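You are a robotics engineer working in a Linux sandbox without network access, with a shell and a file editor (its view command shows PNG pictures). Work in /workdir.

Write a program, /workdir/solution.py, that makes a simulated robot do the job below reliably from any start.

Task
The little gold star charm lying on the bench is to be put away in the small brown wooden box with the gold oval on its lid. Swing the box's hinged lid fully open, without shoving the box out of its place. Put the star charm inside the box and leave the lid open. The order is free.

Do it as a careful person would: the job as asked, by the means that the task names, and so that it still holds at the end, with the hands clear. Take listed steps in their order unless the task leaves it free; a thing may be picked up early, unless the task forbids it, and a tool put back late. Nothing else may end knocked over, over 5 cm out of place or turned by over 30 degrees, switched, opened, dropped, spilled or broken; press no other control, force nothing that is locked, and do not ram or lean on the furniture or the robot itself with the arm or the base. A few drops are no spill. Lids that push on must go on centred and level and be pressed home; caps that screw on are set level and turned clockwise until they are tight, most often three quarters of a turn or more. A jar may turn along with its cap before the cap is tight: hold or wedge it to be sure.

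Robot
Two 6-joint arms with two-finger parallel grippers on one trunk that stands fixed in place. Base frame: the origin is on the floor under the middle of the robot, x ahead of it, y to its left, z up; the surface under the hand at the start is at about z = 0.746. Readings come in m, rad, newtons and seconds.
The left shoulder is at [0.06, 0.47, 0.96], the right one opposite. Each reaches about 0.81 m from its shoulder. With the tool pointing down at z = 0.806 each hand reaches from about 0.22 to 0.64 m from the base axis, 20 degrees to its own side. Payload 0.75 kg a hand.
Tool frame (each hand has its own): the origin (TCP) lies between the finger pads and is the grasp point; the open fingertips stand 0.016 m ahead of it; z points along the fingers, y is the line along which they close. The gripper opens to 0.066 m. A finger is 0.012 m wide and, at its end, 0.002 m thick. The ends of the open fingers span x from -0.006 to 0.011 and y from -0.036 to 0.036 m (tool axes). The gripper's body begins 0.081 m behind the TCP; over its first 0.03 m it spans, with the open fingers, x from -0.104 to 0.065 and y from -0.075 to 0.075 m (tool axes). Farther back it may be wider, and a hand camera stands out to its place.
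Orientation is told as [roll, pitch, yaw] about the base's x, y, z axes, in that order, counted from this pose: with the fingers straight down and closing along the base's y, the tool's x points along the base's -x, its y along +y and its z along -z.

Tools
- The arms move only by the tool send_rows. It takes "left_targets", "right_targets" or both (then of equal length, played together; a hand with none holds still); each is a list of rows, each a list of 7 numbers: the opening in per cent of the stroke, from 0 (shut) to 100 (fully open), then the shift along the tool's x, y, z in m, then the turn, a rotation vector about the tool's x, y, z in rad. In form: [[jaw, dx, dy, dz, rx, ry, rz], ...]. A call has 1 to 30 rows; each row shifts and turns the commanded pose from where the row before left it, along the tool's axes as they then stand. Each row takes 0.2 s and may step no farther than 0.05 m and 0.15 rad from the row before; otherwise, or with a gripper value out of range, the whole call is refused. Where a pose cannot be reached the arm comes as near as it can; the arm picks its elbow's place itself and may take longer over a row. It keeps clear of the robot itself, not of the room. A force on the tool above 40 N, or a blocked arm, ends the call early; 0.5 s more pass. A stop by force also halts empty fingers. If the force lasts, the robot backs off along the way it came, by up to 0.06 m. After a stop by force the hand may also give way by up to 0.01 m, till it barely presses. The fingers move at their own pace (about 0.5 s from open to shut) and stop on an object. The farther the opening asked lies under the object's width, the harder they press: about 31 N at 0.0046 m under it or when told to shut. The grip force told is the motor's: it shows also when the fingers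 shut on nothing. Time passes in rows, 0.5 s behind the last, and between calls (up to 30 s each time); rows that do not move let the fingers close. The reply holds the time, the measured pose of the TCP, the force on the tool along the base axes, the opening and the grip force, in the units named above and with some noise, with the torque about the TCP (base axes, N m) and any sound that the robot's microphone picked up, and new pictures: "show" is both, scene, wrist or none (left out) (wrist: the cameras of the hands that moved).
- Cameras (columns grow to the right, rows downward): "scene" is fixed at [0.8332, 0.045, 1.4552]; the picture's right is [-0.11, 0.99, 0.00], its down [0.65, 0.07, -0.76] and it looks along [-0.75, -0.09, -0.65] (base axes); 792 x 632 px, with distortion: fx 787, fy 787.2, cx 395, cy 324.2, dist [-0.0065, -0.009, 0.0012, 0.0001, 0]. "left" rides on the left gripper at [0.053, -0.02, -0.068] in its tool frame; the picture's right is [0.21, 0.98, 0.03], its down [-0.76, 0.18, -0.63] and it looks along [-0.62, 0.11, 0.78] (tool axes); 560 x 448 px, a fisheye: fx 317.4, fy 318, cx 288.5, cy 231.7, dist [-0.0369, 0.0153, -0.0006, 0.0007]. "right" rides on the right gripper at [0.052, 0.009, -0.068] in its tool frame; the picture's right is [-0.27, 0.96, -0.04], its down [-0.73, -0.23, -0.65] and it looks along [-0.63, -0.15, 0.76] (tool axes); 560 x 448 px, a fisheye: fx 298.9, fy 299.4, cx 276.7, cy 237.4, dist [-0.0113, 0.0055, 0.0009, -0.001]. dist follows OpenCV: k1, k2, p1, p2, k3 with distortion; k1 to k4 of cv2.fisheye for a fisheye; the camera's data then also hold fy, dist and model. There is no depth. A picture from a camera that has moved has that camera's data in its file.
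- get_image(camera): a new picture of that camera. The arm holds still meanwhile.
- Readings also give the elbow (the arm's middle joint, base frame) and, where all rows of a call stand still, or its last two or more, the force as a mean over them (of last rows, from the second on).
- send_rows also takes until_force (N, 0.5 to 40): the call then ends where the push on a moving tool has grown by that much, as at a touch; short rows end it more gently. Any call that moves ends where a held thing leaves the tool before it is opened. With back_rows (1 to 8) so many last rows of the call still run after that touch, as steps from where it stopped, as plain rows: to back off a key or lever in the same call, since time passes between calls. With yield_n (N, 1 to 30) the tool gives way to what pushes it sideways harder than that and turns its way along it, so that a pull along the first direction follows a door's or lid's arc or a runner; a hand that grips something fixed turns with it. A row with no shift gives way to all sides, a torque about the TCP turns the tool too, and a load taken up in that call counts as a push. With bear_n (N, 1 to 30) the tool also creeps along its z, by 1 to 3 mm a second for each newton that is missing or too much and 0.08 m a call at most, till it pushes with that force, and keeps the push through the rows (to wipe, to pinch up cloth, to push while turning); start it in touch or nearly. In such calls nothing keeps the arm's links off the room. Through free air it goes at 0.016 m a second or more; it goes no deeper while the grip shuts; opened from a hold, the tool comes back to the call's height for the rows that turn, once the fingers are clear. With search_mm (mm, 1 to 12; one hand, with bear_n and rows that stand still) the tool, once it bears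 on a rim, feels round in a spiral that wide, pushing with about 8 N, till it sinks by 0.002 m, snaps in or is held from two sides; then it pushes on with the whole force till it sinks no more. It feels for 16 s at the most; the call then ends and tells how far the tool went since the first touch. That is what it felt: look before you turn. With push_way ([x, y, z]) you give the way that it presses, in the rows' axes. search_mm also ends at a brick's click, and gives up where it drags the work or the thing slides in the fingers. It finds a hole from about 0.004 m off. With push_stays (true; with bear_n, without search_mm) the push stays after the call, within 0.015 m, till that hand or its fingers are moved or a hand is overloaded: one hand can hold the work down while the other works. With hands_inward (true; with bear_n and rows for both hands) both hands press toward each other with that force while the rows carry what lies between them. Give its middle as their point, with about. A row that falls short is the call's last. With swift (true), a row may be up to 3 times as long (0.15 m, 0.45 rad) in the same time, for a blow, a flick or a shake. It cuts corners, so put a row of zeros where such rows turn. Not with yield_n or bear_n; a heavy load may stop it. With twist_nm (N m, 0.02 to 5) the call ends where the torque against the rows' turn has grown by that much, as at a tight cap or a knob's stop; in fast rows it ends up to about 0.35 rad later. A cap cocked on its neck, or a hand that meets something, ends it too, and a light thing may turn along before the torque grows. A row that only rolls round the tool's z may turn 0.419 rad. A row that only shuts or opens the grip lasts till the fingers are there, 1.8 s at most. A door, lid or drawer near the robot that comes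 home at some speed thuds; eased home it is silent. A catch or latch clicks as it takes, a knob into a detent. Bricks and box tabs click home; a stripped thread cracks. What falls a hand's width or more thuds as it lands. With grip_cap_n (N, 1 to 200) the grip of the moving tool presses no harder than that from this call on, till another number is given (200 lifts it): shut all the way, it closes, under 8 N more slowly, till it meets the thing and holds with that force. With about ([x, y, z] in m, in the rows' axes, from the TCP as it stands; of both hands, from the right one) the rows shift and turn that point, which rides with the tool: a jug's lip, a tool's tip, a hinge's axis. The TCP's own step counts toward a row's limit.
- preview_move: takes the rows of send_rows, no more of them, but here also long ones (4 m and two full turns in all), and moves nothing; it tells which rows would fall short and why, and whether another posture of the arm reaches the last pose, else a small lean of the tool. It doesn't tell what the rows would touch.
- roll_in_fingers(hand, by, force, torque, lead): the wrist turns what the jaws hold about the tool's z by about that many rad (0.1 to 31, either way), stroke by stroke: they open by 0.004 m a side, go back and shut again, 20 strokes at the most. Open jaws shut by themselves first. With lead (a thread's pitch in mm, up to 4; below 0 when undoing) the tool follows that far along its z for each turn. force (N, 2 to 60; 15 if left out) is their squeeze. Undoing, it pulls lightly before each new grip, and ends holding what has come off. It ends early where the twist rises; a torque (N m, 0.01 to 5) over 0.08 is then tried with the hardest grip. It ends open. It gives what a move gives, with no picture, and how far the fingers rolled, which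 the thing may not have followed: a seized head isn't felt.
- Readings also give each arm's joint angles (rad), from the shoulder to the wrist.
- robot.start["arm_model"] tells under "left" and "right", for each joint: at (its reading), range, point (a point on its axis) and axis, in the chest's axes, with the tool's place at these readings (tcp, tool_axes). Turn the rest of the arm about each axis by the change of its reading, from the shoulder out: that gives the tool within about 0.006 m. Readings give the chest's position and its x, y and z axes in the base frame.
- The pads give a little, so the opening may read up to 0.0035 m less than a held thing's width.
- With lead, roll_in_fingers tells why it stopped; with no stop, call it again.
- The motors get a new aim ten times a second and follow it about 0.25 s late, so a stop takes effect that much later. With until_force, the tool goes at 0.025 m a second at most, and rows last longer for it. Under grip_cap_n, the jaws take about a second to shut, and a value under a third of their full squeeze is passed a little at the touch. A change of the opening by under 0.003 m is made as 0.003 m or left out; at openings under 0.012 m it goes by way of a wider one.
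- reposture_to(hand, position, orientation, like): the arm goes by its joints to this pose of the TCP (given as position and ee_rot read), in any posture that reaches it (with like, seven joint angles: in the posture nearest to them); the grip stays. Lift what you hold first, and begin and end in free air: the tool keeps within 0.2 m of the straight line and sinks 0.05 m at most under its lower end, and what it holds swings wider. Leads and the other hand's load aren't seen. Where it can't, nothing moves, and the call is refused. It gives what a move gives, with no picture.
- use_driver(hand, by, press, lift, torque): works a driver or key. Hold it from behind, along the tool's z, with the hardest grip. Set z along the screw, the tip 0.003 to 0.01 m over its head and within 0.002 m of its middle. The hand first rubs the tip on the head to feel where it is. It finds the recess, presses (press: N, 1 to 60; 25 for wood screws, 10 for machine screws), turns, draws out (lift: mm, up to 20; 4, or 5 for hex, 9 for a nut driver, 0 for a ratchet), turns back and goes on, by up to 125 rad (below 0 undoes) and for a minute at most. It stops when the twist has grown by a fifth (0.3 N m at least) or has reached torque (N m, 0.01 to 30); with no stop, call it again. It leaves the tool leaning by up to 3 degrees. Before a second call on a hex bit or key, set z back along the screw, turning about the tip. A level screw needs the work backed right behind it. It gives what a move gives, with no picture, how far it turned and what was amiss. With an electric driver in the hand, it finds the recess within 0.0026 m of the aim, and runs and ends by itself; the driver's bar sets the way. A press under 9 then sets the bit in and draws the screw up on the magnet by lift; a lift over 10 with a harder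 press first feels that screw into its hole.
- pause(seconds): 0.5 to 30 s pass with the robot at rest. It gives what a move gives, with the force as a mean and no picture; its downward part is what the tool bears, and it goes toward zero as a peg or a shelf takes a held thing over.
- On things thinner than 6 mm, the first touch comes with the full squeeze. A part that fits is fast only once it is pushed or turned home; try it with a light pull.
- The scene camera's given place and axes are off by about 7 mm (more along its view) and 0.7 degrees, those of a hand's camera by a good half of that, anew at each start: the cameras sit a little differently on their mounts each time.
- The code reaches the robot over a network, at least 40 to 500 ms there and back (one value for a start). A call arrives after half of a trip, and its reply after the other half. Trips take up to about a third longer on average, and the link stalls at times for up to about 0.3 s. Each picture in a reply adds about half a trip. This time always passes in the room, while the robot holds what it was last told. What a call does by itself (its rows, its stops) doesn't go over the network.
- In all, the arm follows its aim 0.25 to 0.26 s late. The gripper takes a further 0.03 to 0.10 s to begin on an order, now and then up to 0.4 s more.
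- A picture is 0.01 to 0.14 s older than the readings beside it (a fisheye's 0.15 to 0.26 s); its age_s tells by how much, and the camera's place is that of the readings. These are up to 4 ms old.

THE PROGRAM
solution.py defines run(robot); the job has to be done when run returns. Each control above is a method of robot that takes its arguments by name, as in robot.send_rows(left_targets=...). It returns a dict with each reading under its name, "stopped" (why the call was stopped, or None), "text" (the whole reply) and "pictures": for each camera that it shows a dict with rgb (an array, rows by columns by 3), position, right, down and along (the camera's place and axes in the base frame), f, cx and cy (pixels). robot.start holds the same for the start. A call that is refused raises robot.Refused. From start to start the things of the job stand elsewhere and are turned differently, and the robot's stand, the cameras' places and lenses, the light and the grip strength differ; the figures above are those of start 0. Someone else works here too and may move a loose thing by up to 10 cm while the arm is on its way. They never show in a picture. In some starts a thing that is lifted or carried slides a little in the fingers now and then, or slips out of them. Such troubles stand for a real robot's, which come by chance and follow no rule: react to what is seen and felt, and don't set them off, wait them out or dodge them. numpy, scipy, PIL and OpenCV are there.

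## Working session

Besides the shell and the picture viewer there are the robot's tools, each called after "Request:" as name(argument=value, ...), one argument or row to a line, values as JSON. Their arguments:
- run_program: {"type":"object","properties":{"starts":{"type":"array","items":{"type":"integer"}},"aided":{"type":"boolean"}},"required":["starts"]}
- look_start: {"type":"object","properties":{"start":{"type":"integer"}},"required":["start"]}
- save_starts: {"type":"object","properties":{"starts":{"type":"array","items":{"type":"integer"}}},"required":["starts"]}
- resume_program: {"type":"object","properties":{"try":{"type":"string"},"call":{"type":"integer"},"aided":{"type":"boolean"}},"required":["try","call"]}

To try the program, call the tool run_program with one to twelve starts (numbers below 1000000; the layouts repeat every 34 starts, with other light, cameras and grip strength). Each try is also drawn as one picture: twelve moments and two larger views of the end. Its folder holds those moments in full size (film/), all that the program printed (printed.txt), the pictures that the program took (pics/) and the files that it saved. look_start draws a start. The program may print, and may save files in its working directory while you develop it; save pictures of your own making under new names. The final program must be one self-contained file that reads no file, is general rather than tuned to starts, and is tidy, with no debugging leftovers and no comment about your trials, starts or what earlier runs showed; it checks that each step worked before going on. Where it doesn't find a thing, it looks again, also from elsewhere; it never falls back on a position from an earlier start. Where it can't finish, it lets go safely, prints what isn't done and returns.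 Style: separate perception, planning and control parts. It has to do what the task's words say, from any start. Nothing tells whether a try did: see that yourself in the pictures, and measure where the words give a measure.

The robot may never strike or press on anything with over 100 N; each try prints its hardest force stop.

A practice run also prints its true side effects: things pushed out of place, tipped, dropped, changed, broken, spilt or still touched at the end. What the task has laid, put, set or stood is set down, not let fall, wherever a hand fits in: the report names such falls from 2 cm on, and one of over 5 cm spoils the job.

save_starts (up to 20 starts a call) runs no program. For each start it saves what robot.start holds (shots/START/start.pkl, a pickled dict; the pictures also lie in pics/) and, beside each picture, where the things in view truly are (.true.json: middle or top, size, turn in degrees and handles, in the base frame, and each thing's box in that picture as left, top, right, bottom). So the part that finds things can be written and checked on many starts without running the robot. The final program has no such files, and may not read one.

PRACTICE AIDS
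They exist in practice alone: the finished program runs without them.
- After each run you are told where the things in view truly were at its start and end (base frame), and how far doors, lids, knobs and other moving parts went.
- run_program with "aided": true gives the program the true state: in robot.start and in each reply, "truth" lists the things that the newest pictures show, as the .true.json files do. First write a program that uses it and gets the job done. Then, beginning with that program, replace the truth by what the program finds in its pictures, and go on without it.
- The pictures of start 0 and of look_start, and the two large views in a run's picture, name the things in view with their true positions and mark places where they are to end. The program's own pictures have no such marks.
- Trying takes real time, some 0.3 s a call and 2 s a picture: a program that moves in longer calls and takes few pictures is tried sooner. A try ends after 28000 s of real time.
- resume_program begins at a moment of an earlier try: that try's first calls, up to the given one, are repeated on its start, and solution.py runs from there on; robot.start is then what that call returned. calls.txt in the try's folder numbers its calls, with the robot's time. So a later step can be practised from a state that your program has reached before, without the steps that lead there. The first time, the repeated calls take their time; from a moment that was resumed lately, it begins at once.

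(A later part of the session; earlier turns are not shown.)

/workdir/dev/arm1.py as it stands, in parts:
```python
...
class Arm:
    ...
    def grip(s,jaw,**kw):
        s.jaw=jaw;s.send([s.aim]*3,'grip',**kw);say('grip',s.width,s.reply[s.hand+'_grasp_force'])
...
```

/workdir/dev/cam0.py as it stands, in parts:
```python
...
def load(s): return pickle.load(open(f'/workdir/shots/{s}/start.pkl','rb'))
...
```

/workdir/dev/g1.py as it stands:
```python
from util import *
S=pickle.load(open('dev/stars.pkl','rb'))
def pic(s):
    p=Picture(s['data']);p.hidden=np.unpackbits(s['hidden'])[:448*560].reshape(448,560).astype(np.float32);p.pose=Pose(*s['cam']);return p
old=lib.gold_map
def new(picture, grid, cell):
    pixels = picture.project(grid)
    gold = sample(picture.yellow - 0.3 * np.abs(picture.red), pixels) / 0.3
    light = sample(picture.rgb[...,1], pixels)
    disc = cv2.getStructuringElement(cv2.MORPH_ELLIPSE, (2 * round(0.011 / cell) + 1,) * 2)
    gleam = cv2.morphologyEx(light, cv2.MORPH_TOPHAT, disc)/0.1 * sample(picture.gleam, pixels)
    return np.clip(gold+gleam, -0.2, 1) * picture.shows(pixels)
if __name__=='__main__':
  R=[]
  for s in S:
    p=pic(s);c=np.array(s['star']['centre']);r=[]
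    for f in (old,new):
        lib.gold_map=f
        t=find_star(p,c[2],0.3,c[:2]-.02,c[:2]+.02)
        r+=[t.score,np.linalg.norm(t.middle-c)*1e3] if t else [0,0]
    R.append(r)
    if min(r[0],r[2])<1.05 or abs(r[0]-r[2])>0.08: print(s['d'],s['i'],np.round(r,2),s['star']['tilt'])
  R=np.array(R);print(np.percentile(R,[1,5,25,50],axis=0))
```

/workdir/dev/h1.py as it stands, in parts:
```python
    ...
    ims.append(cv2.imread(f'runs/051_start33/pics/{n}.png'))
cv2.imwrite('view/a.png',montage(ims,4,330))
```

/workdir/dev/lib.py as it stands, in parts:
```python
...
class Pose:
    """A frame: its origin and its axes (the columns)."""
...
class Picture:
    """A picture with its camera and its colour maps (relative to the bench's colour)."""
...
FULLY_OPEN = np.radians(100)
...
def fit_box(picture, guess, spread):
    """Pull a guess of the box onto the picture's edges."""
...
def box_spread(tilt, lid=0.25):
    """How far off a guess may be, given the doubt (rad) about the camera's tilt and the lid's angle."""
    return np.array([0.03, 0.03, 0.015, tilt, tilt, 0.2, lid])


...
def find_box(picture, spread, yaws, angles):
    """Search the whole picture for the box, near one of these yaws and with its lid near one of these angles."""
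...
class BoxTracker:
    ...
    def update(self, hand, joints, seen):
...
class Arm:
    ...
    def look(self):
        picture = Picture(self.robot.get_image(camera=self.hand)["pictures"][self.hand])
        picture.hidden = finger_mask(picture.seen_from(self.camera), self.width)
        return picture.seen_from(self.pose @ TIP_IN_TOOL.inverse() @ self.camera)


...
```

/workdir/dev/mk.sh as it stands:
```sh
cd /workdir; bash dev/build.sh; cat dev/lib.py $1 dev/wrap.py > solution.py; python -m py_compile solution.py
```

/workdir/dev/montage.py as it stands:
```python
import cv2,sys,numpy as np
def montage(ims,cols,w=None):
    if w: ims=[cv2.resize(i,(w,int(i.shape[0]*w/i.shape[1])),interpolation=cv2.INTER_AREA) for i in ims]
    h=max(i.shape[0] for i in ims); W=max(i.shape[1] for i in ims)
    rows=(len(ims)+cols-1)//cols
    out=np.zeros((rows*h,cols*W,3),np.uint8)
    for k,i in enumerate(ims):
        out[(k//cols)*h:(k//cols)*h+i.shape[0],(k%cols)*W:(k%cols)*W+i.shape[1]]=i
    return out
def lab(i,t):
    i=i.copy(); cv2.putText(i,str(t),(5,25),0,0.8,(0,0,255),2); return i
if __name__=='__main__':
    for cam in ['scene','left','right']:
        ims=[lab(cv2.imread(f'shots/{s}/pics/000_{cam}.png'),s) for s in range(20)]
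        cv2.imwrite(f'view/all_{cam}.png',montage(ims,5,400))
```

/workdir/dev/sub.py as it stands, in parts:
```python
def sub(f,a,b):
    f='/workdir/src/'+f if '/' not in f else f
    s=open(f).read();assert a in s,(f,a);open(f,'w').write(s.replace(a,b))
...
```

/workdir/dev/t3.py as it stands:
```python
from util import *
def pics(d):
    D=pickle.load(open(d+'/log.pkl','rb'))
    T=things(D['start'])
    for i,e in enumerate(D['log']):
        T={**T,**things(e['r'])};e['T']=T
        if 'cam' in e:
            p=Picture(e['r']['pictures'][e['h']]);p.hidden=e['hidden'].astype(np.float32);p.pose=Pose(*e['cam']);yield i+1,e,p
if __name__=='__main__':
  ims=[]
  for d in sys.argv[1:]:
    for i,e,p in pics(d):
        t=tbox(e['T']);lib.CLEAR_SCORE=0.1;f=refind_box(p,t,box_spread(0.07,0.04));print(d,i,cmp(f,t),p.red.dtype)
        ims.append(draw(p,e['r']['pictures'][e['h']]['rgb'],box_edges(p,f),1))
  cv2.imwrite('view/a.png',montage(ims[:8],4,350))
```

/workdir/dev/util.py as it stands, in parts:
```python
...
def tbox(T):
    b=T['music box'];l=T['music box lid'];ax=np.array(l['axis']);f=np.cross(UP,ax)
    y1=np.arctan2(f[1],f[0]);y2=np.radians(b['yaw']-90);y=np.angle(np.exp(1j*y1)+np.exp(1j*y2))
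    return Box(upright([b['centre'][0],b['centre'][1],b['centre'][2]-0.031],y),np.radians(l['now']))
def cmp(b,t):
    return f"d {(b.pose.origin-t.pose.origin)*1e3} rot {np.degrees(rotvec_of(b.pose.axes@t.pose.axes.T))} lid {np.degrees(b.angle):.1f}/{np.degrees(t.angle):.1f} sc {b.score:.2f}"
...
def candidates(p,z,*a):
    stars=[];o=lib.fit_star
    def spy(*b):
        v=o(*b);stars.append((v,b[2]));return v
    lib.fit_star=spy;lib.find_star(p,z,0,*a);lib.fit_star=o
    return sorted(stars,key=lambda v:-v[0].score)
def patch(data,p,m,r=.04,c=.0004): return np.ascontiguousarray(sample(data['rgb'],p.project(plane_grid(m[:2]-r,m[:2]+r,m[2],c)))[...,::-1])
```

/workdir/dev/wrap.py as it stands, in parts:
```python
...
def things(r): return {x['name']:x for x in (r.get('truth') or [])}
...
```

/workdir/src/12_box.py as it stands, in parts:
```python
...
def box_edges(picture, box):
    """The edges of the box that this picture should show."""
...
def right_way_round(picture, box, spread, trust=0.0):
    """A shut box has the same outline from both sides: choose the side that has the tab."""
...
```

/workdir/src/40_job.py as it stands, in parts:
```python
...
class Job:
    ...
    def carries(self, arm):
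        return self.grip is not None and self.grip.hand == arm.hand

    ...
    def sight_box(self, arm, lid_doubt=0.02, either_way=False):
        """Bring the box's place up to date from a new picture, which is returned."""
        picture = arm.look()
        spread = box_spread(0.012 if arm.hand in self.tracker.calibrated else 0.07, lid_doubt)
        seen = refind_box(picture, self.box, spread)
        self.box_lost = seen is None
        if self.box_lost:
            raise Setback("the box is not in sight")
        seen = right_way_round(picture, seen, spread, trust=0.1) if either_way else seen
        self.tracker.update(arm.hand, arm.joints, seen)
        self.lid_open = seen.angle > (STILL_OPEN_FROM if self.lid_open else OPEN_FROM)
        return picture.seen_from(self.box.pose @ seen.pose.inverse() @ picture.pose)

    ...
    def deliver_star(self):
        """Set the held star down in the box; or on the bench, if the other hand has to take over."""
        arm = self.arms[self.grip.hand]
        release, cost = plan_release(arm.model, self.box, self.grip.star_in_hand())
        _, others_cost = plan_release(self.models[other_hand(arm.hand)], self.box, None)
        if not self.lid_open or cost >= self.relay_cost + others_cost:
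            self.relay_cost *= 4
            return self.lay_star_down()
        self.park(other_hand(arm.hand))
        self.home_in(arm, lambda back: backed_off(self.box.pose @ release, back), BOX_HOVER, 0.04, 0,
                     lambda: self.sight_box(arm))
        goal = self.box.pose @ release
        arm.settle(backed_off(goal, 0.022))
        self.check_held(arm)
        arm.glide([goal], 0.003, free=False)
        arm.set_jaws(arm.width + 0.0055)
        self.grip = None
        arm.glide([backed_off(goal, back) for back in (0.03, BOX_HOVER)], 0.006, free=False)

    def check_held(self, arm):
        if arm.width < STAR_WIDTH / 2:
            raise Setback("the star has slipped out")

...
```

```bash
cd /workdir; cat > dev/b1.py <<'E'
from util import *
from t3 import pics
d=sys.argv[1]
D=pickle.load(open(d+'/log.pkl','rb'))
T=things(D['start'])
want=[int(a) for a in sys.argv[2:]]
for i,e in enumerate(D['log']):
    T={**T,**things(e['r'])}
    if i+1 not in want: continue
    for name,data in e['r']['pictures'].items():
        p=Picture(data)
        if 'cam' in e: p.hidden=e['hidden'].astype(np.float32);p.pose=Pose(*e['cam'])
        t=tbox(T);spread=box_spread(0.07 if p.fisheye else 0.01)
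        print(i+1,name,'truefit',cmp(fit_box(p,t,spread),t))
        for angles in ((0.03, 0.25), (0.6, 1.1, FULLY_OPEN)):
            t0=time.time();b=find_box(p,spread,np.radians(np.arange(0,360,12)),angles)
            print('   ',angles,b and cmp(b,t),round(time.time()-t0,1))
E
python dev/b1.py runs/052_start33 72 74 77 78 79 81 89 90 91 92 94 96 98 99 100
```

```text
72 left truefit d [1.65 3.71 1.7 ] rot [ 1.01 -0.88  0.23] lid 100.7/99.7 sc 0.74
    (0.03, 0.25) d [ 10.6  -28.55   9.7 ] rot [  0.48  -0.34 169.29] lid -1.2/99.7 sc 0.21 0.7
    (0.6, 1.1, np.float64(1.7453292519943295)) d [ 4.79 -5.4   1.96] rot [ 1.36  0.11 -1.3 ] lid 99.1/99.7 sc 0.62 0.8
74 left truefit d [0. 0. 0.] rot [0. 0. 0.] lid 99.7/99.7 sc 0.00
    (0.03, 0.25) d [  5.45 -21.05   8.91] rot [  0.09   0.31 173.92] lid 0.8/99.7 sc 0.19 0.8
    (0.6, 1.1, np.float64(1.7453292519943295)) d [-6.32 -0.65  3.17] rot [ 0.32 -0.23 20.56] lid 62.1/99.7 sc 0.17 0.6
77 scene truefit d [-10.08   5.79  -6.65] rot [ 0.12  0.   -5.42] lid 99.2/99.7 sc 0.30
    (0.03, 0.25) d [-21.67   9.16  -5.42] rot [0.06 0.07 0.55] lid -3.4/99.7 sc 0.57 0.8
    (0.6, 1.1, np.float64(1.7453292519943295)) d [-17.92   8.47   3.05] rot [0.27 0.33 0.16] lid 100.0/99.7 sc 0.80 0.9
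78 left truefit d [0.28 2.14 0.62] rot [ 0.23 -0.04 -0.  ] lid 99.2/99.7 sc 0.83
    (0.03, 0.25) d [ 14.72 -23.38   7.93] rot [  2.14  -1.26 169.94] lid 2.0/99.7 sc 0.20 0.7
    (0.6, 1.1, np.float64(1.7453292519943295)) d [7.06 2.46 5.03] rot [ 0.36 -1.93 -0.73] lid 100.7/99.7 sc 0.71 0.8
79 right truefit d [0. 0. 0.] rot [0. 0. 0.] lid 99.7/99.7 sc 0.00
    (0.03, 0.25) None 0.0
    (0.6, 1.1, np.float64(1.7453292519943295)) None 0.0
81 left truefit d [-0.13  1.83  0.  ] rot [-0.54  0.29 -0.41] lid 101.4/99.7 sc 0.87
    (0.03, 0.25) d [-1.72  2.11 -8.26] rot [  2.11   0.06 179.51] lid -0.1/99.7 sc 0.65 0.6
    (0.6, 1.1, np.float64(1.7453292519943295)) d [-0.15  1.95  0.16] rot [-0.41  0.3  -0.43] lid 101.7/99.7 sc 0.87 0.6
89 left truefit d [ 3.04 -4.92 -0.03] rot [-0.72 -0.21 -0.13] lid 101.0/99.7 sc 0.87
    (0.03, 0.25) d [62.   -4.39 46.1 ] rot [  -4.81    1.49 -109.58] lid 20.5/99.7 sc 0.44 0.7
    (0.6, 1.1, np.float64(1.7453292519943295)) d [ 3.06 -4.89 -0.04] rot [-0.68 -0.22 -0.05] lid 101.1/99.7 sc 0.88 0.7
90 scene truefit d [-9.81  5.56 -5.14] rot [ 0.15  0.01 -5.89] lid 99.7/99.7 sc 0.30
    (0.03, 0.25) d [-21.86   9.16  -5.85] rot [0.06 0.06 0.39] lid -3.1/99.7 sc 0.59 0.8
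    (0.6, 1.1, np.float64(1.7453292519943295)) d [-17.46   8.37   3.79] rot [0.29 0.37 0.02] lid 99.9/99.7 sc 0.82 0.9
91 left truefit d [ 3.01 -5.01 -0.08] rot [-0.72 -0.25 -0.09] lid 101.3/99.7 sc 0.87
    (0.03, 0.25) d [62.41 -4.42 45.36] rot [  -5.04    1.34 -109.77] lid 21.1/99.7 sc 0.43 0.7
    (0.6, 1.1, np.float64(1.7453292519943295)) d [ 3.   -5.01 -0.07] rot [-0.72 -0.27 -0.14] lid 101.2/99.7 sc 0.87 0.7
92 right truefit d [0. 0. 0.] rot [0. 0. 0.] lid 99.7/99.7 sc 0.00
    (0.03, 0.25) None 0.0
    (0.6, 1.1, np.float64(1.7453292519943295)) None 0.0
94 left truefit d [ 4.39 -3.92  2.56] rot [-0.6  -0.53 -0.35] lid 100.9/99.7 sc 0.87
    (0.03, 0.25) d [55.08  8.43 21.82] rot [  -1.36    5.66 -176.61] lid 16.6/99.7 sc 0.37 0.7
    (0.6, 1.1, np.float64(1.7453292519943295)) d [ 4.12 -3.87  2.53] rot [-0.54 -0.26 -0.36] lid 100.8/99.7 sc 0.88 0.6
96 left truefit d [ 3.79 -3.06  2.12] rot [-0.79  0.43 -0.31] lid 99.7/99.7 sc 0.87
    (0.03, 0.25) d [36.96 -2.01  4.98] rot [ -0.45   0.07 179.73] lid 14.3/99.7 sc 0.45 0.6
    (0.6, 1.1, np.float64(1.7453292519943295)) d [21.22 15.84 10.71] rot [  5.7   -3.76 -90.78] lid 101.5/99.7 sc 0.68 0.6
98 scene truefit d [-3.7   4.   -0.62] rot [ 0.01 -0.03 -7.69] lid 98.4/99.7 sc 0.25
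    (0.03, 0.25) d [-22.19   9.21  -5.52] rot [-0.    0.1   0.76] lid -3.8/99.7 sc 0.58 0.9
    (0.6, 1.1, np.float64(1.7453292519943295)) d [-18.01   8.3    2.97] rot [ 0.19  0.36 -0.04] lid 99.9/99.7 sc 0.82 0.9
99 left truefit d [ 2.14 -1.91  4.35] rot [-0.07  1.36 -0.1 ] lid 99.1/99.7 sc 0.87
    (0.03, 0.25) d [ 39.17 -37.28  12.69] rot [-0.93  3.11 -0.1 ] lid 15.2/99.7 sc 0.51 0.6
    (0.6, 1.1, np.float64(1.7453292519943295)) d [ 42.46 -40.03  13.56] rot [  -5.66   -0.26 -179.42] lid 100.0/99.7 sc 0.65 0.5
100 right truefit d [0. 0. 0.] rot [0. 0. 0.] lid 99.7/99.7 sc 0.00
    (0.03, 0.25) None 0.0
    (0.6, 1.1, np.float64(1.7453292519943295)) None 0.0
```

```bash
cd /workdir/dev; cat > ed.py <<'E'
from sub import *
sub('12_box.py','''    for angles in ((0.03, 0.25), (0.6, 1.1, FULLY_OPEN)):
        box = find_box(picture, spread, np.radians(np.arange(0, 360, 12)), angles)
        if box and box.score > 0.4:
            return right_way_round(picture, box, spread)
    return None
''','''    fits = [find_box(picture, spread, np.radians(np.arange(0, 360, 12)), angles)
            for angles in ((0.03, 0.25), (0.6, 1.1, FULLY_OPEN))]
    box = max(filter(None, fits), key=lambda box: box.score, default=None)
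    return right_way_round(picture, box, spread) if box and box.score > 0.4 else None
''')
sub('40_job.py','''        picture = arm.look()
        spread = box_spread(0.012 if''','''        picture = arm.look()
        if self.carries(arm) and not either_way and len(box_edges(picture, self.box).points) < 36:
            return picture  # right over the box, too little of its outline shows
        spread = box_spread(0.012 if''')
sub('40_job.py','''        arm = self.arms[self.grip.hand]
        release, cost =''','''        arm = self.arms[self.grip.hand]
        self.check_held(arm)
        release, cost =''')
E
python ed.py; cat sub.py; cd ..; bash dev/mk.sh; ls dev; cat > dev/b2.py <<'E'
from util import *
from multiprocessing import Pool
def one(s):
    r=pickle.load(open(f'shots/{s}/start.pkl','rb'))
    p=Picture(r['pictures']['scene']);spread=box_spread(0.01)
    fits=[find_box(p,spread,np.radians(np.arange(0,360,12)),a) for a in ((0.03,0.25),(0.6,1.1,FULLY_OPEN))]
    return s,[(round(b.score,2),round(np.degrees(b.angle))) if b else None for b in fits]
S=sorted(int(x.split('/')[1]) for x in glob.glob('shots/*/start.pkl'))
with Pool(4) as P:
    for v in P.map(one,S): print(*v,end=' | ')
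E
python dev/b2.py
```

```text
def sub(f,a,b):
    f='/workdir/src/'+f if '/' not in f else f
    s=open(f).read();assert a in s,(f,a);open(f,'w').write(s.replace(a,b))
def cut(f,a,b,new):
    f='/workdir/src/'+f if '/' not in f else f
    s=open(f).read();i=s.index(a);j=s.index(b,i) if b else len(s);open(f,'w').write(s[:i]+new+s[j:])
a1.py
arm1.py
b1.py
bd.py
build.sh
cal.py
cam0.py
ck.py
col.py
crank.py
crops.py
dims.py
ds.py
e1.py
e10.py
e11.py
e12.py
e13.py
e14.py
e15.py
e2.py
e3.py
e4.py
e5.py
e6.py
e7.py
e8.py
e9.py
ed.py
exp_base.py
fb.py
fitfinger.py
fr.py
fs.py
g1.py
g2.py
g3.py
g4.py
g5.py
g6.py
gl.py
h1.py
hp.py
ik0.py
ik1.py
ik2.py
jb.py
k.sh
kin0.py
kp.py
la.py
lb.py
ld.py
lib.py
lib_old.py
mk.sh
montage.py
o.sh
p1.py
p2.py
p3.py
p4.py
place.npz
plat.py
r1.py
s1.py
s10.py
s11.py
s12.py
s2.py
s3.py
s4.py
s5.py
s6.py
s7.py
s8.py
s9.py
show.sh
st.sh
stars.pkl
stiff.py
sub.py
sum.sh
t1.py
t2.py
t3.py
t4.py
th.py
tips.py
tq.py
tq2.py
tw.py
util.py
v.py
wrap.py
0 [(0.86, 8), (0.73, 35)] | 1 [(0.93, 0), (0.66, 40)] | 2 [(0.89, 1), (0.87, 1)] | 3 [(0.9, 0), (0.87, 2)] | 4 [(0.92, 13), (0.92, 13)] | 5 [(0.92, 18), (0.92, 18)] | 6 [(0.91, 1), (0.89, 2)] | 7 [(0.89, 13), (0.89, 13)] | 8 [(0.91, 9), (0.72, 13)] | 9 [(0.92, 8), (0.71, 36)] | 10 [(0.89, 0), (0.89, 0)] | 11 [(0.9, 17), (0.9, 17)] | 12 [(0.88, 10), (0.66, 60)] | 13 [(0.89, 8), (0.69, 33)] | 14 [(0.91, 0), (0.6, 14)] | 15 [(0.91, 1), (0.88, 1)] | 16 [(0.87, 9), (0.87, 10)] | 17 [(0.92, 0), (0.59, 34)] | 18 [(0.93, 10), (0.93, 10)] | 19 [(0.89, 0), (0.62, 17)] | 34 [(0.93, 7), (0.93, 7)] | 35 [(0.9, 1), (0.87, 3)] | 36 [(0.9, 1), (0.88, 1)] | 37 [(0.92, 0), (0.9, 3)] | 38 [(0.93, 13), (0.93, 13)] | 39 [(0.94, 18), (0.93, 18)] | 40 [(0.91, 0), (0.7, 31)] | 41 [(0.9, 13), (0.91, 15)] | 42 [(0.89, 10), (0.61, 33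)] | 43 [(0.91, 8), (0.91, 8)] | 44 [(0.91, 1), (0.91, 1)] | 45 [(0.89, 17), (0.89, 17)] | 46 [(0.88, 10), (0.69, 56)] | 47 [(0.86, 8), (0.68, 34)] | 48 [(0.87, -1), (0.65, 34)] | 49 [(0.89, 0), (0.89, 0)] | 50 [(0.9, 10), (0.9, 11)] | 51 [(0.93, 0), (0.63, 21)] | 52 [(0.92, 10), (0.92, 10)] | 53 [(0.91, 0), (0.58, 100)] | 340 [(0.93, 5), (0.93, 6)] | 341 [(0.93, 0), (0.72, 32)] | 342 [(0.89, 1), (0.81, 2)] | 343 [(0.92, -1), (0.9, 2)] | 344 [(0.93, 12), (0.93, 13)] | 345 [(0.93, 19), (0.92, 19)] | 346 [(0.91, 0), (0.72, 34)] | 347 [(0.91, 14), (0.76, 37)] | 348 [(0.92, 9), (0.92, 10)] | 349 [(0.92, 8), (0.92, 9)] | 350 [(0.9, 0), (0.9, 0)] | 351 [(0.87, 17), (0.87, 17)] | 352 [(0.91, 9), (0.9, 10)] | 353 [(0.87, 7), (0.52, 35)] | 354 [(0.9, 0), (0.67, 33)] | 355 [(0.88, 1), (0.61, 17)] | 356 [(0.9, 10), (0.9, 11)] | 357 [(0.92, 0), (0.73, 34)] | 358 [(0.93, 10), (0.93, 10)] | 359 [(0.89, 0), (0.88, 2)] | 
```

Request:
run_program(
  starts=[33,67,31,65],
  aided=true,
)

```text
start 33: the program ran to its end; ended at 127 s after 70 calls; force stops 0; side effects: none; picture: runs/053_start33/film.png
truly, at the start (base frame, m): music box lid middle [0.33, 0.248, 0.824], turned to 15.7 degrees (shut 0.0, open 100.0); star charm middle [0.408, 0.026, 0.747], turned 2.0 degrees; music box middle [0.328, 0.248, 0.775], turned -79.0 degrees; nail drill switch middle [0.457, 0.38, 0.774], slid to 0.0 (shut 0.0, open 0.008); nail drill bit middle [0.384, 0.323, 0.756], turned to 0.0 degrees (shut 0.0, open 360.0); music box crank middle [0.27, 0.219, 0.774], turned to 0.5 degrees (shut 0.0, open 360.0); nail drill middle [0.454, 0.378, 0.757], turned -142.0 degrees; gel brush middle [0.544, 0.48, 0.824], turned -90.0 degrees; nail polish cap middle [0.531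, 0.311, 0.799], turned -38.0 degrees; gel brush middle [0.544, 0.507, 0.824], turned -90.0 degrees; loose nail tip middle [0.454, 0.44, 0.747], turned 38.0 degrees; brush washer key middle [0.471, -0.122, 0.772], slid to -0.0 (shut 0.0, open 0.002); nail polish cap middle [0.569, 0.419, 0.799], turned -114.0 degrees; loose nail tip middle [0.492, 0.464, 0.747], turned -70.0 degrees; nail polish bottle middle [0.531, 0.311, 0.768], turned -38.0 degrees; gel brush pot middle [0.544, 0.494, 0.787], turned -90.0 degrees
truly, at the end (base frame, m): music box lid middle [0.383, 0.256, 0.85], turned to 99.7 degrees (shut 0.0, open 100.0); star charm middle [0.356, 0.225, 0.775], turned -75.0 degrees; music box middle [0.331, 0.246, 0.775], turned -79.0 degrees; bag sealer arm middle [0.392, -0.514, 0.811], turned to -0.0 degrees (shut 0.0, open 18.0); packing board middle [0.313, -0.513, 0.794], turned -89.0 degrees; gel brush middle [0.544, 0.48, 0.824], turned -90.0 degrees; gel brush middle [0.544, 0.507, 0.824], turned -90.0 degrees; nail drill switch middle [0.457, 0.38, 0.774], slid to 0.0 (shut 0.0, open 0.008); bag sealer middle [0.392, -0.532, 0.77], turned -90.0 degrees; nail drill middle [0.454, 0.378, 0.757], turned -142.0 degrees; loose nail tip middle [0.454, 0.44, 0.747], turned 38.0 degrees; nail drill bit middle [0.384, 0.323, 0.756], turned to 0.0 degrees (shut 0.0, open 360.0); nail polish cap middle [0.569, 0.419, 0.799], turned -114.0 degrees; nail polish cap middle [0.531, 0.311, 0.799], turned -38.0 degrees; gel brush pot middle [0.544, 0.494, 0.787], turned -90.0 degrees; loose nail tip middle [0.492, 0.464, 0.747], turned -70.0 degrees
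truly, parts that move: music box lid turns from 0 (shut) to 100 (open) degrees: 15.7 at the start, 15.6 to 99.7 on the way, 99.7 at the end; nail drill switch slides from 0 (shut) to 8 (open) mm: 0 at the start, 0 to 0 on the way, 0 at the end; nail drill bit turns from 0 (shut) to 360 (open) degrees: 0 at the start, 0 to 0 on the way, 0 at the end; music box crank turns from 0 (shut) to 360 (open) degrees: 0.5 at the start, 0.5 to 0.6 on the way, 0.6 at the end; brush washer key slides from 0 (shut) to 2 (open) mm: -0 at the start, -0 to -0 on the way, -0 at the end; bag sealer arm turns from 0 (shut) to 18 (open) degrees: -0 at the start, -0 to -0 on the way, -0 at the end; music box swan turns from 0 (shut) to 360 (open) degrees: 0 at the start, -0.1 to 0 on the way, -0.1 at the end; brush washer mat turns from 0 (shut) to 360 (open) degrees: -0 at the start, -0 to -0 on the way, -0 at the end
The lid is open and the star lies in the box.

start 67: the program ran to its end; ended at 155 s after 77 calls; force stops 0; side effects: none; picture: runs/053_start67/film.png
truly, at the start (base frame, m): music box lid middle [0.33, 0.248, 0.824], turned to 15.7 degrees (shut 0.0, open 100.0); star charm middle [0.408, 0.026, 0.747], turned 2.0 degrees; music box middle [0.328, 0.248, 0.775], turned -79.0 degrees; bag sealer arm middle [0.392, -0.514, 0.811], turned to -0.0 degrees (shut 0.0, open 18.0); packing board middle [0.313, -0.513, 0.794], turned -89.0 degrees; bag sealer middle [0.392, -0.532, 0.77], turned -90.0 degrees; nail drill switch middle [0.457, 0.38, 0.774], slid to 0.0 (shut 0.0, open 0.008); lash comb middle [0.523, -0.576, 0.751], turned -90.0 degrees; tin of wax middle [0.576, -0.421, 0.761], turned -90.0 degrees; gel brush middle [0.544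, 0.48, 0.824], turned -90.0 degrees; nail drill bit middle [0.384, 0.323, 0.756], turned to 0.0 degrees (shut 0.0, open 360.0); cuticle pusher middle [0.552, -0.576, 0.752], turned -90.0 degrees; gel brush middle [0.544, 0.507, 0.824], turned -90.0 degrees; water jug middle [0.523, -0.27, 0.807], turned -110.0 degrees; steel tool tray middle [0.552, -0.576, 0.75], turned -90.0 degrees; nail drill middle [0.454, 0.378, 0.757], turned -142.0 degrees
truly, at the end (base frame, m): music box lid middle [0.383, 0.258, 0.85], turned to 99.9 degrees (shut 0.0, open 100.0); star charm middle [0.352, 0.224, 0.775], turned -24.0 degrees; music box middle [0.33, 0.248, 0.775], turned -79.0 degrees; bag sealer arm middle [0.392, -0.514, 0.811], turned to -0.0 degrees (shut 0.0, open 18.0); packing board middle [0.313, -0.513, 0.794], turned -89.0 degrees; bag sealer middle [0.392, -0.532, 0.77], turned -90.0 degrees; gel brush middle [0.544, 0.48, 0.824], turned -90.0 degrees; gel brush middle [0.544, 0.507, 0.824], turned -90.0 degrees; nail drill switch middle [0.457, 0.38, 0.774], slid to 0.0 (shut 0.0, open 0.008); nail drill middle [0.454, 0.378, 0.757], turned -142.0 degrees; nail drill bit middle [0.384, 0.323, 0.756], turned to 0.0 degrees (shut 0.0, open 360.0); loose nail tip middle [0.454, 0.44, 0.747], turned 38.0 degrees; nail polish cap middle [0.569, 0.419, 0.799], turned -114.0 degrees; nail polish cap middle [0.531, 0.311, 0.799], turned -38.0 degrees; lash comb middle [0.523, -0.576, 0.751], turned -90.0 degrees; tin of wax middle [0.576, -0.421, 0.761], turned -90.0 degrees
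truly, parts that move: music box lid turns from 0 (shut) to 100 (open) degrees: 15.7 at the start, 15.4 to 99.9 on the way, 99.9 at the end; bag sealer arm turns from 0 (shut) to 18 (open) degrees: -0 at the start, -0 to -0 on the way, -0 at the end; nail drill switch slides from 0 (shut) to 8 (open) mm: 0 at the start, 0 to 0 on the way, 0 at the end; nail drill bit turns from 0 (shut) to 360 (open) degrees: 0 at the start, 0 to 0 on the way, 0 at the end; music box crank turns from 0 (shut) to 360 (open) degrees: 0.5 at the start, 0.5 to 0.9 on the way, 0.9 at the end; music box swan turns from 0 (shut) to 360 (open) degrees: 0 at the start, -0.2 to 0 on the way, -0.2 at the end; brush washer key slides from 0 (shut) to 2 (open) mm: -0 at the start, -0 to -0 on the way, -0 at the end; brush washer mat turns from 0 (shut) to 360 (open) degrees: -0 at the start, -0 to -0 on the way, -0 at the end
Setback: the work is not where it was.
The lid is open and the star lies in the box.

start 31: the program ran to its end; ended at 143 s after 79 calls; force stops 0; side effects: none; picture: runs/053_start31/film.png
truly, at the start (base frame, m): music box lid middle [0.284, 0.198, 0.822], turned to 19.2 degrees (shut 0.0, open 100.0); star charm middle [0.305, 0.035, 0.743], turned 43.0 degrees; music box middle [0.287, 0.199, 0.771], turned 115.0 degrees; bag sealer arm middle [0.457, -0.479, 0.806], turned to -0.0 degrees (shut 0.0, open 18.0); gel brush middle [0.51, 0.526, 0.82], turned -84.0 degrees; nail polish cap middle [0.506, 0.415, 0.795], turned -56.0 degrees; gel brush middle [0.507, 0.553, 0.82], turned -84.0 degrees; nail drill switch middle [0.401, 0.38, 0.77], slid to 0.0 (shut 0.0, open 0.008); nail polish cap middle [0.545, 0.432, 0.795], turned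 -81.0 degrees; nail polish cap middle [0.541, 0.467, 0.795], turned -108.0 degrees; packing board middle [0.379, -0.486, 0.752], turned -84.0 degrees; bag sealer middle [0.459, -0.497, 0.766], turned -84.0 degrees; nail drill middle [0.4, 0.376, 0.753], turned -105.0 degrees; nail polish bottle middle [0.506, 0.415, 0.764], turned -56.0 degrees; gel brush pot middle [0.508, 0.539, 0.783], turned -84.0 degrees; loose nail tip middle [0.397, 0.516, 0.742], turned 37.0 degrees
truly, at the end (base frame, m): music box lid middle [0.237, 0.181, 0.846], turned to 98.9 degrees (shut 0.0, open 100.0); star charm middle [0.257, 0.233, 0.771], turned -31.0 degrees; music box middle [0.285, 0.204, 0.771], turned 116.0 degrees; bag sealer arm middle [0.457, -0.479, 0.806], turned to -0.0 degrees (shut 0.0, open 18.0); packing board middle [0.379, -0.486, 0.752], turned -84.0 degrees; bag sealer middle [0.459, -0.497, 0.766], turned -84.0 degrees; nail drill switch middle [0.401, 0.38, 0.77], slid to 0.0 (shut 0.0, open 0.008); nail drill middle [0.4, 0.376, 0.753], turned -105.0 degrees; loose nail tip middle [0.397, 0.516, 0.742], turned 37.0 degrees; gel brush pot middle [0.508, 0.539, 0.783], turned -84.0 degrees; loose nail tip middle [0.46, 0.504, 0.742], turned -64.0 degrees; nail drill bit middle [0.377, 0.291, 0.751], turned to 0.0 degrees (shut 0.0, open 360.0); music box crank middle [0.333, 0.246, 0.77], turned to 0.7 degrees (shut 0.0, open 360.0); nail polish bottle middle [0.545, 0.432, 0.764], turned -81.0 degrees; pouch of nails middle [0.346, -0.66, 0.745], turned -84.0 degrees; lash comb middle [0.594, -0.528, 0.747], turned -84.0 degrees
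truly, parts that move: music box lid turns from 0 (shut) to 100 (open) degrees: 19.2 at the start, 19.1 to 98.9 on the way, 98.9 at the end; bag sealer arm turns from 0 (shut) to 18 (open) degrees: -0 at the start, -0 to -0 on the way, -0 at the end; nail drill switch slides from 0 (shut) to 8 (open) mm: 0 at the start, 0 to 0 on the way, 0 at the end; music box swan turns from 0 (shut) to 360 (open) degrees: 0 at the start, -0.1 to 0 on the way, -0.1 at the end; music box crank turns from 0 (shut) to 360 (open) degrees: 0.5 at the start, 0.5 to 0.7 on the way, 0.7 at the end; nail drill bit turns from 0 (shut) to 360 (open) degrees: 0 at the start, 0 to 0 on the way, 0 at the end; photo turntable switch slides from 0 (shut) to 8 (open) mm: 0 at the start, 0 to 0 on the way, 0 at the end; brush washer key slides from 0 (shut) to 2 (open) mm: -0 at the start, -0 to -0 on the way, -0 at the end
Setback: the work is not where it was.
The lid is open and the star lies in the box.

start 65: the program ran to its end; ended at 147 s after 74 calls; force stops 0; side effects: none; picture: runs/053_start65/film.png
truly, at the start (base frame, m): music box lid middle [0.284, 0.198, 0.822], turned to 19.2 degrees (shut 0.0, open 100.0); star charm middle [0.305, 0.035, 0.743], turned 43.0 degrees; music box middle [0.287, 0.199, 0.771], turned 115.0 degrees; music box crank middle [0.336, 0.241, 0.77], turned to 0.5 degrees (shut 0.0, open 360.0); brush washer key middle [0.497, -0.081, 0.768], slid to -0.0 (shut 0.0, open 0.002); nail drill switch middle [0.401, 0.38, 0.77], slid to 0.0 (shut 0.0, open 0.008); make-up brush middle [0.507, 0.009, 0.75], turned 17.0 degrees; nail polish cap middle [0.506, 0.415, 0.795], turned -56.0 degrees; nail drill middle [0.4, 0.376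, 0.753], turned -105.0 degrees; gel brush middle [0.51, 0.526, 0.82], turned -84.0 degrees; nail drill bit middle [0.377, 0.291, 0.751], turned to 0.0 degrees (shut 0.0, open 360.0); brush washer mat middle [0.564, -0.073, 0.773], turned to -0.0 degrees (shut 0.0, open 360.0); gel brush middle [0.507, 0.553, 0.82], turned -84.0 degrees; brush washer middle [0.55, -0.075, 0.779], turned -84.0 degrees; nail polish cap middle [0.545, 0.432, 0.795], turned -81.0 degrees; nail polish cap middle [0.541, 0.467, 0.795], turned -108.0 degrees
truly, at the end (base frame, m): music box lid middle [0.238, 0.177, 0.846], turned to 99.1 degrees (shut 0.0, open 100.0); star charm middle [0.252, 0.225, 0.771], turned 25.0 degrees; music box middle [0.285, 0.2, 0.771], turned 116.0 degrees; bag sealer arm middle [0.457, -0.479, 0.806], turned to -0.0 degrees (shut 0.0, open 18.0); nail drill switch middle [0.401, 0.38, 0.77], slid to 0.0 (shut 0.0, open 0.008); nail polish cap middle [0.506, 0.415, 0.795], turned -56.0 degrees; packing board middle [0.379, -0.486, 0.752], turned -84.0 degrees; nail drill middle [0.4, 0.376, 0.753], turned -105.0 degrees; nail polish cap middle [0.545, 0.432, 0.795], turned -81.0 degrees; bag sealer middle [0.459, -0.497, 0.766], turned -84.0 degrees; gel brush pot middle [0.508, 0.539, 0.783], turned -84.0 degrees; nail polish bottle middle [0.506, 0.415, 0.764], turned -56.0 degrees; nail drill bit middle [0.377, 0.291, 0.751], turned to 0.0 degrees (shut 0.0, open 360.0); nail polish bottle middle [0.541, 0.467, 0.764], turned -108.0 degrees; nail polish bottle middle [0.545, 0.432, 0.764], turned -81.0 degrees; music box crank middle [0.334, 0.242, 0.77], turned to 2.0 degrees (shut 0.0, open 360.0)
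truly, parts that move: music box lid turns from 0 (shut) to 100 (open) degrees: 19.2 at the start, 19 to 99.1 on the way, 99.1 at the end; music box crank turns from 0 (shut) to 360 (open) degrees: 0.5 at the start, 0.5 to 2 on the way, 2 at the end; brush washer key slides from 0 (shut) to 2 (open) mm: -0 at the start, -0 to -0 on the way, -0 at the end; nail drill switch slides from 0 (shut) to 8 (open) mm: 0 at the start, 0 to 0 on the way, 0 at the end; nail drill bit turns from 0 (shut) to 360 (open) degrees: 0 at the start, 0 to 0 on the way, 0 at the end; brush washer mat turns from 0 (shut) to 360 (open) degrees: -0 at the start, -0 to -0 on the way, -0 at the end; bag sealer arm turns from 0 (shut) to 18 (open) degrees: -0 at the start, -0 to -0 on the way, -0 at the end; music box swan turns from 0 (shut) to 360 (open) degrees: 0 at the start, 0 to 0 on the way, -0 at the end
The lid is open and the star lies in the box.
```

```bash
cd /workdir; cat dev/g4.py; cat dev/g5.py; cat src/13_star.py
```

```text
from util import *
import os
F=[];Tn=[];miss=0;t0=time.time();n=0
for s in sorted(map(int,os.listdir('shots'))):
    st=load(s);T={}
    for f in glob.glob(f'shots/{s}/**/*.true.json',recursive=True):
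        j=json.load(open(f));j=j['things'] if isinstance(j,dict) else j
        T.update({x['name']:x for x in j})
    c=np.array(T['star charm']['centre']) if 'star charm' in T else None
    z=c[2] if c is not None else .752;found=False
    for cam in('scene','left','right'):
        p=Picture(st['pictures'][cam]);stars=[];o=lib.fit_star
        def spy(*a):
            v=o(*a);stars.append((v,a[2]));return v
        lib.fit_star=spy;find_star(p,z,0);lib.fit_star=o;n+=1
        if c is None: print(s,cam,'no truth',max([v.score for v,_ in stars],default=0));continue
        for v,m in stars:
            if np.linalg.norm(v.middle-c)>0.05: F.append((round(v.score,2),s,cam,m))
            elif v.score>SURELY_STAR: found=True
    miss+=not found
print(sorted(F)[::-1][:8],'starts without find',miss,'time per search',(time.time()-t0)/n)
from g1 import *
from t3 import pics
R=[]
for s in S:
    p=pic(s);c=np.array(s['star']['centre']);t=find_star(p,c[2],0.3,c[:2]-.02,c[:2]+.02);R.append((round(t.score,2) if t else 0,s['d'],s['i']))
print(sorted(R)[:18]);del S
E=[];bad=[]
for d in sorted(glob.glob('runs/04[0-35]*')):
    for i,e,p in pics(d):
        if 'box' not in e or e['width']<0.06 or e['box'][2]<1.5 or 'star charm' not in e['T'] or 'music box' not in e['T']: continue
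        b=Box(Pose(*e['box'][:2]),e['box'][2]);s=e['T']['star charm'];inside=s['centre'][2]>e['T']['music box']['centre'][2]-0.01
        sc=[];o=lib.fit_star
        def spy(*a):
            v=o(*a);sc.append(v.score);return v
        lib.fit_star=spy;r=star_in_box(p,b);lib.fit_star=o
        if r!=inside: bad.append((d,i,inside))
        if not inside: E.append(max(sc,default=0))
print(len(E),np.sort(E)[::-1][:8],bad)
# ---- the star

STAR_RADII = np.array([0.0142, 0.007])  # to its points and to its notches
STAR_HEIGHT = 0.006
POINT_TO_POINT = 2 * np.pi / 5
SURELY_STAR, LIKELY_STAR = 1.01, 0.85


@dataclass(frozen=True)
class Star:
    middle: np.ndarray
    yaw: float  # of one of its points
    score: float = 0.0  # the silhouette's match, plus how much worse it matches when turned

    @property
    def pose(self):
        return upright(self.middle, self.yaw)

    def turned_like(self, other):
        """The same star, told by the point nearest to the other's."""
        return replace(self, yaw=self.yaw + POINT_TO_POINT * np.round((other.yaw - self.yaw) / POINT_TO_POINT))


def star_outline(yaw=0.0):
    return np.array([STAR_RADII[k % 2] * heading(yaw + k * POINT_TO_POINT / 2) for k in range(10)])


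def plane_grid(low, high, z, cell):
    return np.stack(np.meshgrid(*(np.arange(a, b + cell / 2, cell) for a, b in zip(low, high)), z), -1)[:, :, 0]


def gold_map(picture, grid, cell, mirroring):
    """How golden the picture is on a grid. For a star that is mirroring a lamp, small white patches count too."""
    pixels = picture.project(grid)
    gold = sample(picture.yellow - 0.3 * np.abs(picture.red), pixels) / 0.3
    if mirroring:
        gleam = sample(picture.gleam, pixels)
        disc = cv2.getStructuringElement(cv2.MORPH_ELLIPSE, (2 * round(0.009 / cell) + 1,) * 2)
        gold += np.clip((cv2.morphologyEx(gleam, cv2.MORPH_TOPHAT, disc) - 0.04) / 0.05, 0, 1.2) * (gleam > 0.88)
    return np.clip(gold, -0.2, 1) * picture.shows(pixels)


def star_silhouette(view, yaw, size, cell, half):
    """The star as it shows on the level through its middle, when seen along the view."""
    shape = np.zeros((3 * (2 * half + 1),) * 2, np.uint8)
    for height in np.linspace(-0.4, 0.4, 7) * STAR_HEIGHT:
        outline = (size * star_outline(yaw) + height * view / view[2])[:, :2] / cell
        cv2.fillPoly(shape, [np.round(16 * (3 * (outline + half) + 1)).astype(np.int32)], 255, shift=4)
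    return cv2.resize(shape.astype(np.float32) / 255, None, fx=1 / 3, fy=1 / 3, interpolation=cv2.INTER_AREA)


def fit_star(picture, near, mirroring):
    """Match the star's silhouette around this point."""
    cell, half, slack = 0.0007, 24, 10
    grid = plane_grid(near[:2] - cell * (half + slack), near[:2] + cell * (half + slack), near[2], cell)
    gold = gold_map(picture, grid, cell, mirroring)
    view, blur = near - picture.pose.origin, 1.0 / (cell * picture.pixels_per_metre(near))
    window = cv2.getStructuringElement(cv2.MORPH_ELLIPSE, (2 * half + 1,) * 2).astype(np.float32)
    window /= window.sum()
    mean, mean_square = (cv2.matchTemplate(gold ** power, window, cv2.TM_CCORR) for power in (1, 2))
    contrast = np.sqrt(np.maximum(mean_square - mean ** 2, 0.08 ** 2))  # an even patch matches nothing

    def match(yaw, size):
        shape = cv2.GaussianBlur(star_silhouette(view, yaw, size, cell, half), (0, 0), blur)
        shape -= (window * shape).sum()
        shape *= window / np.sqrt((window * shape ** 2).sum() + 1e-6)
        _, score, _, (column, row) = cv2.minMaxLoc(cv2.matchTemplate(gold, shape, cv2.TM_CCORR) / contrast)
        return Star(grid[row + half, column + half], yaw, score)

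    rough = sorted((match(yaw, 1.0) for yaw in np.arange(8) * POINT_TO_POINT / 8), key=lambda star: star.score)
    fits = [match(rough[-1].yaw + step, size) for step in np.linspace(-0.08, 0.08, 5) for size in (0.9, 1.0, 1.1)]
    best = max(fits, key=lambda star: star.score)
    return replace(best, score=best.score + rough[-1].score - rough[0].score)


def find_star(picture, z, enough, low=BENCH_LOW, high=BENCH_HIGH):
    """The star whose middle is at about this height, in this part of the bench; None if none scores enough."""
    cell = 0.002
    grid = plane_grid(low, high, z, cell)
    stars = []
    for mirroring in (False, True):
        gold = gold_map(picture, grid, cell, mirroring)
        spots = cv2.GaussianBlur(gold, (0, 0), 0.005 / cell) - cv2.GaussianBlur(gold, (0, 0), 0.014 / cell)
        peaks = (spots > 0.08) & (spots == cv2.dilate(spots, np.ones((9, 9), np.uint8)))
        stars += [fit_star(picture, near, mirroring) for near in grid[peaks][np.argsort(-spots[peaks])[:12]]]
    return max((star for star in stars if star.score > enough), key=lambda star: star.score, default=None)


def refind_star(picture, star):
    """Look for the star where it last was, else all around there."""
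    for reach, enough in ((0.015, SURELY_STAR), (0.15, SURELY_STAR), (0.015, LIKELY_STAR)):
        seen = find_star(picture, star.middle[2], enough, star.middle[:2] - reach, star.middle[:2] + reach)
        if seen:
            return seen.turned_like(star)
    return None


def star_in_box(picture, box):
    """Whether the star shows inside the open box: as a patch far more golden than the rim, or by its shape."""
    picture = picture.without(box.blocks()["lid"], box.blocks()["tab"]).seen_from(box.pose.inverse() @ picture.pose)
    outer = BODY[1][:2]
    grid = plane_grid(-outer, outer, BODY[1][2], 0.001)
    pixels = picture.project(grid)
    gold = sample(picture.yellow - 0.6 * picture.red, pixels) * picture.shows(pixels)
    rim = (outer - np.abs(grid[..., :2])).min(-1) < WALL
    if cv2.erode(gold * ~rim, np.ones((4, 4), np.uint8)).max() > max(0.0, np.percentile(gold[rim], 70)) + 0.22:
        return True
    inner = outer - WALL - STAR_RADII[1]
    return find_star(picture, FLOOR + STAR_HEIGHT / 2, SURELY_STAR, -inner, inner) is not None
```

```bash
cd /workdir; (timeout 550 python dev/g4.py 2>&1 | tail -8) & (timeout 550 python dev/g5.py 2>&1 | tail -4); wait; grep -e '!!' -e ' k ' runs/052_start25/out.txt | cut -c1-170 | head -70
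```

```text
[(0, '039_start1', 115), (0, '041_start12', 61), (0, '041_start12', 67), (0, '041_start12', 69), (0, '041_start12', 74), (0, '041_start12', 82), (0.38, '039_start15', 129), (0.75, '040_start12', 109), (0.84, '040_start12', 92), (0.87, '040_start12', 101), (1.11, '035_start7', 47), (1.19, '039_start19', 119), (1.19, '045_start53', 193), (1.2, '036_start17', 112), (1.2, '040_start11', 65), (1.2, '045_start53', 133), (1.2, '045_start53', 202), (1.2, '045_start53', 268)]
7 [0.72 0.71 0.67 0.66 0.63 0.63 0.62] []
[(1.22, 38, 'right', True), (1.22, 38, 'right', False), (1.18, 4, 'right', False), (1.16, 4, 'right', True), (1.1, 1, 'right', True), (1.1, 1, 'right', False), (1.01, 15, 'scene', False), (1.0, 52, 'right', True)] starts without find 0 time per search 0.5119563341140747
   k slit_depth 9 0.23 facing 0.64 a 0.4  lid -0.0 box [0.414, 0.096, 0.776] 83.0 t0 star [0.371, -0.12, 0.748] t0 
   k plan_unlatch 14 Straddle(hand='left', camera_side=-1, wall=1, lean=-0.15) 
   k tab_height 43 816.5 w 64.4 tq 0.5 Fz 1  lid 0.0 box [0.414, 0.097, 0.776] 84.0 t0 star [0.371, -0.12, 0.748] t0 
   k tab_height 50 816.7 w 65.0 tq 1.9 Fz -2  lid 0.2 box [0.414, 0.097, 0.776] 84.0 t0 star [0.371, -0.12, 0.748] t0 
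   k tab_height 52 816.6 w 65.3 tq 2.0 Fz -2  lid 0.2 box [0.414, 0.097, 0.776] 84.0 t0 star [0.371, -0.12, 0.748] t0 
   k tab_height 54 816.5 w 65.5 tq 1.8 Fz -3  lid 0.1 box [0.414, 0.097, 0.776] 84.0 t0 star [0.371, -0.12, 0.748] t0 
   k tab_height 56 816.5 w 65.8 tq 2.0 Fz -1  lid 0.1 box [0.414, 0.097, 0.776] 84.0 t0 star [0.371, -0.12, 0.748] t0 
   k slit_depth 68 0.23 facing 0.63 a 0.3  lid -0.0 box [0.415, 0.097, 0.776] 84.0 t0 star [0.371, -0.12, 0.748] t0 
   k plan_unlatch 68 Straddle(hand='left', camera_side=-1, wall=1, lean=-0.15) 
   k tab_height 101 815.7 w 65.0 tq 0.5 Fz -1  lid 0.0 box [0.415, 0.098, 0.776] 85.0 t0 star [0.371, -0.12, 0.748] t0 
   k tab_height 107 815.8 w 65.5 tq 1.8 Fz -2  lid 0.1 box [0.415, 0.098, 0.776] 85.0 t0 star [0.371, -0.12, 0.748] t0 
   k tab_height 109 815.9 w 66.1 tq 1.8 Fz -1  lid 0.1 box [0.415, 0.098, 0.776] 85.0 t0 star [0.371, -0.12, 0.748] t0 
   k tab_height 111 816.2 w 66.1 tq 2.2 Fz -1  lid 0.4 box [0.415, 0.098, 0.776] 85.0 t0 star [0.371, -0.12, 0.748] t0 
   k tab_height 113 817.0 w 66.1 tq 2.1 Fz -2  lid 0.9 box [0.415, 0.098, 0.776] 85.0 t0 star [0.371, -0.12, 0.748] t0 
   k tab_height 115 817.7 w 66.1 tq 2.3 Fz -2  lid 1.3 box [0.415, 0.098, 0.776] 85.0 t0 star [0.371, -0.12, 0.748] t0 
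   k tab_height 117 818.4 w 66.4 tq 2.2 Fz -2  lid 1.8 box [0.415, 0.098, 0.776] 85.0 t0 star [0.371, -0.12, 0.748] t0 
   k slit_depth 129 0.62 facing 0.66 a 2.9  lid 2.6 box [0.415, 0.098, 0.776] 85.0 t0 star [0.371, -0.12, 0.748] t0 
   k plan_stroke 129 Stroke(hand='left', camera_side=1, slant=-0.15, lean=np.float64(0.2), begin=np.float64(0.05000486800701351), end=np.float64(0.8976670600006715)) 
   k plan_stroke 145 Stroke(hand='left', camera_side=1, slant=0, lean=np.float64(0.07500000000000001), begin=np.float64(0.919426978455145), end=np.float64(1.7453292519943
   k held 157 0.86 guess 95.0 seen 93.0  lid 92.3 box [0.416, 0.097, 0.776] 85.0 t0 star [0.371, -0.12, 0.748] t0
   k locate_star 164 [ 358.7 -120.7  749.8] 1.33 
   k plan_grip 164 Grip(hand='left', corner=0, lean=np.float64(-0.45000000000000007), opening=0.044) cpu2
   k refind_star 170 [ 373.7 -116.4  749.8] d [15.   4.3] 0 1.40 
   k refind_star 172 [ 374.7 -117.4  749.8] d [ 1. -1.] 0 1.43 
   k refind_star 177 [ 367.7 -109.8  761.1] d [-7.   7.6] 2 1.27 
   k refind_star 189 [ 372.1 -114.2  754.1] d [ 4.4 -4.4] -2 1.40 
   k refind_star 198 [ 369.7 -111.8  757.2] d [-2.4  2.4] 0 1.36 
   !! Setback 200 the fingers have missed the star
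   k plan_grip 201 Grip(hand='right', corner=1, lean=np.float64(-1.1102230246251565e-16), opening=0.044) cpu2
   k refind_star 208 [ 374.7 -123.3  757.2] d [  5.  -11.5] 0 1.28 
   k refind_star 210 [ 373.  -123.6  757.2] d [-1.7 -0.3] 0 1.30 
   k refind_star 218 [ 375.4 -125.3  749.3] d [ 2.4 -1.7] 0 1.38 
   k refind_star 227 [ 375.7 -125.6  749.3] d [ 0.3 -0.3] 0 1.38 
   k pick_star 229 w 24.4 cpu2
   k star_in_box 245 True 
   k locate_star 245 None 
```

```bash
cd /workdir; cat > dev/g7.py <<'E'
from util import *
ims=[]
for s,cam in ((38,'right'),(4,'right'),(1,'right'),(15,'scene'),(52,'right')):
    st=load(s);T={}
    for f in glob.glob(f'shots/{s}/**/*.true.json',recursive=True):
        j=json.load(open(f));j=j['things'] if isinstance(j,dict) else j
        T.update({x['name']:x for x in j})
    c=np.array(T['star charm']['centre']);data=st['pictures'][cam];p=Picture(data)
    C=candidates(p,c[2]);print(s,cam,c,[(round(v.score,2),np.round(v.middle[:2],3)) for v,m in C[:4]])
    v=[v for v,m in C if np.linalg.norm(v.middle-c)>.05][0]
    ims.append(patch(data,p,v.middle))
cv2.imwrite('view/a.png',montage(ims,5,200))
E
python dev/g7.py
```

```text
38 right [ 0.28 -0.16  0.75] [(1.22, array([ 0.25, -0.11])), (1.22, array([ 0.25, -0.11])), (0.94, array([0.35, 0.06])), (0.92, array([0.35, 0.06]))]
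4 right [ 0.28 -0.16  0.75] [(1.18, array([ 0.25, -0.11])), (1.16, array([ 0.25, -0.11])), (0.9, array([ 0.46, -0.46])), (0.9, array([0.34, 0.05]))]
1 right [ 0.4  -0.16  0.76] [(1.1, array([ 0.35, -0.14])), (1.1, array([ 0.35, -0.14])), (0.92, array([0.32, 0.05])), (0.78, array([0.49, 0.15]))]
15 scene [ 0.34 -0.23  0.76] [(1.15, array([ 0.35, -0.23])), (1.01, array([0.6 , 0.18])), (0.9, array([0.4 , 0.03])), (0.9, array([0.4 , 0.03]))]
52 right [ 0.3  -0.13  0.76] [(1.23, array([ 0.3 , -0.12])), (1.23, array([ 0.3 , -0.12])), (1.0, array([ 0.6 , -0.45])), (1.0, array([ 0.6 , -0.45]))]
```

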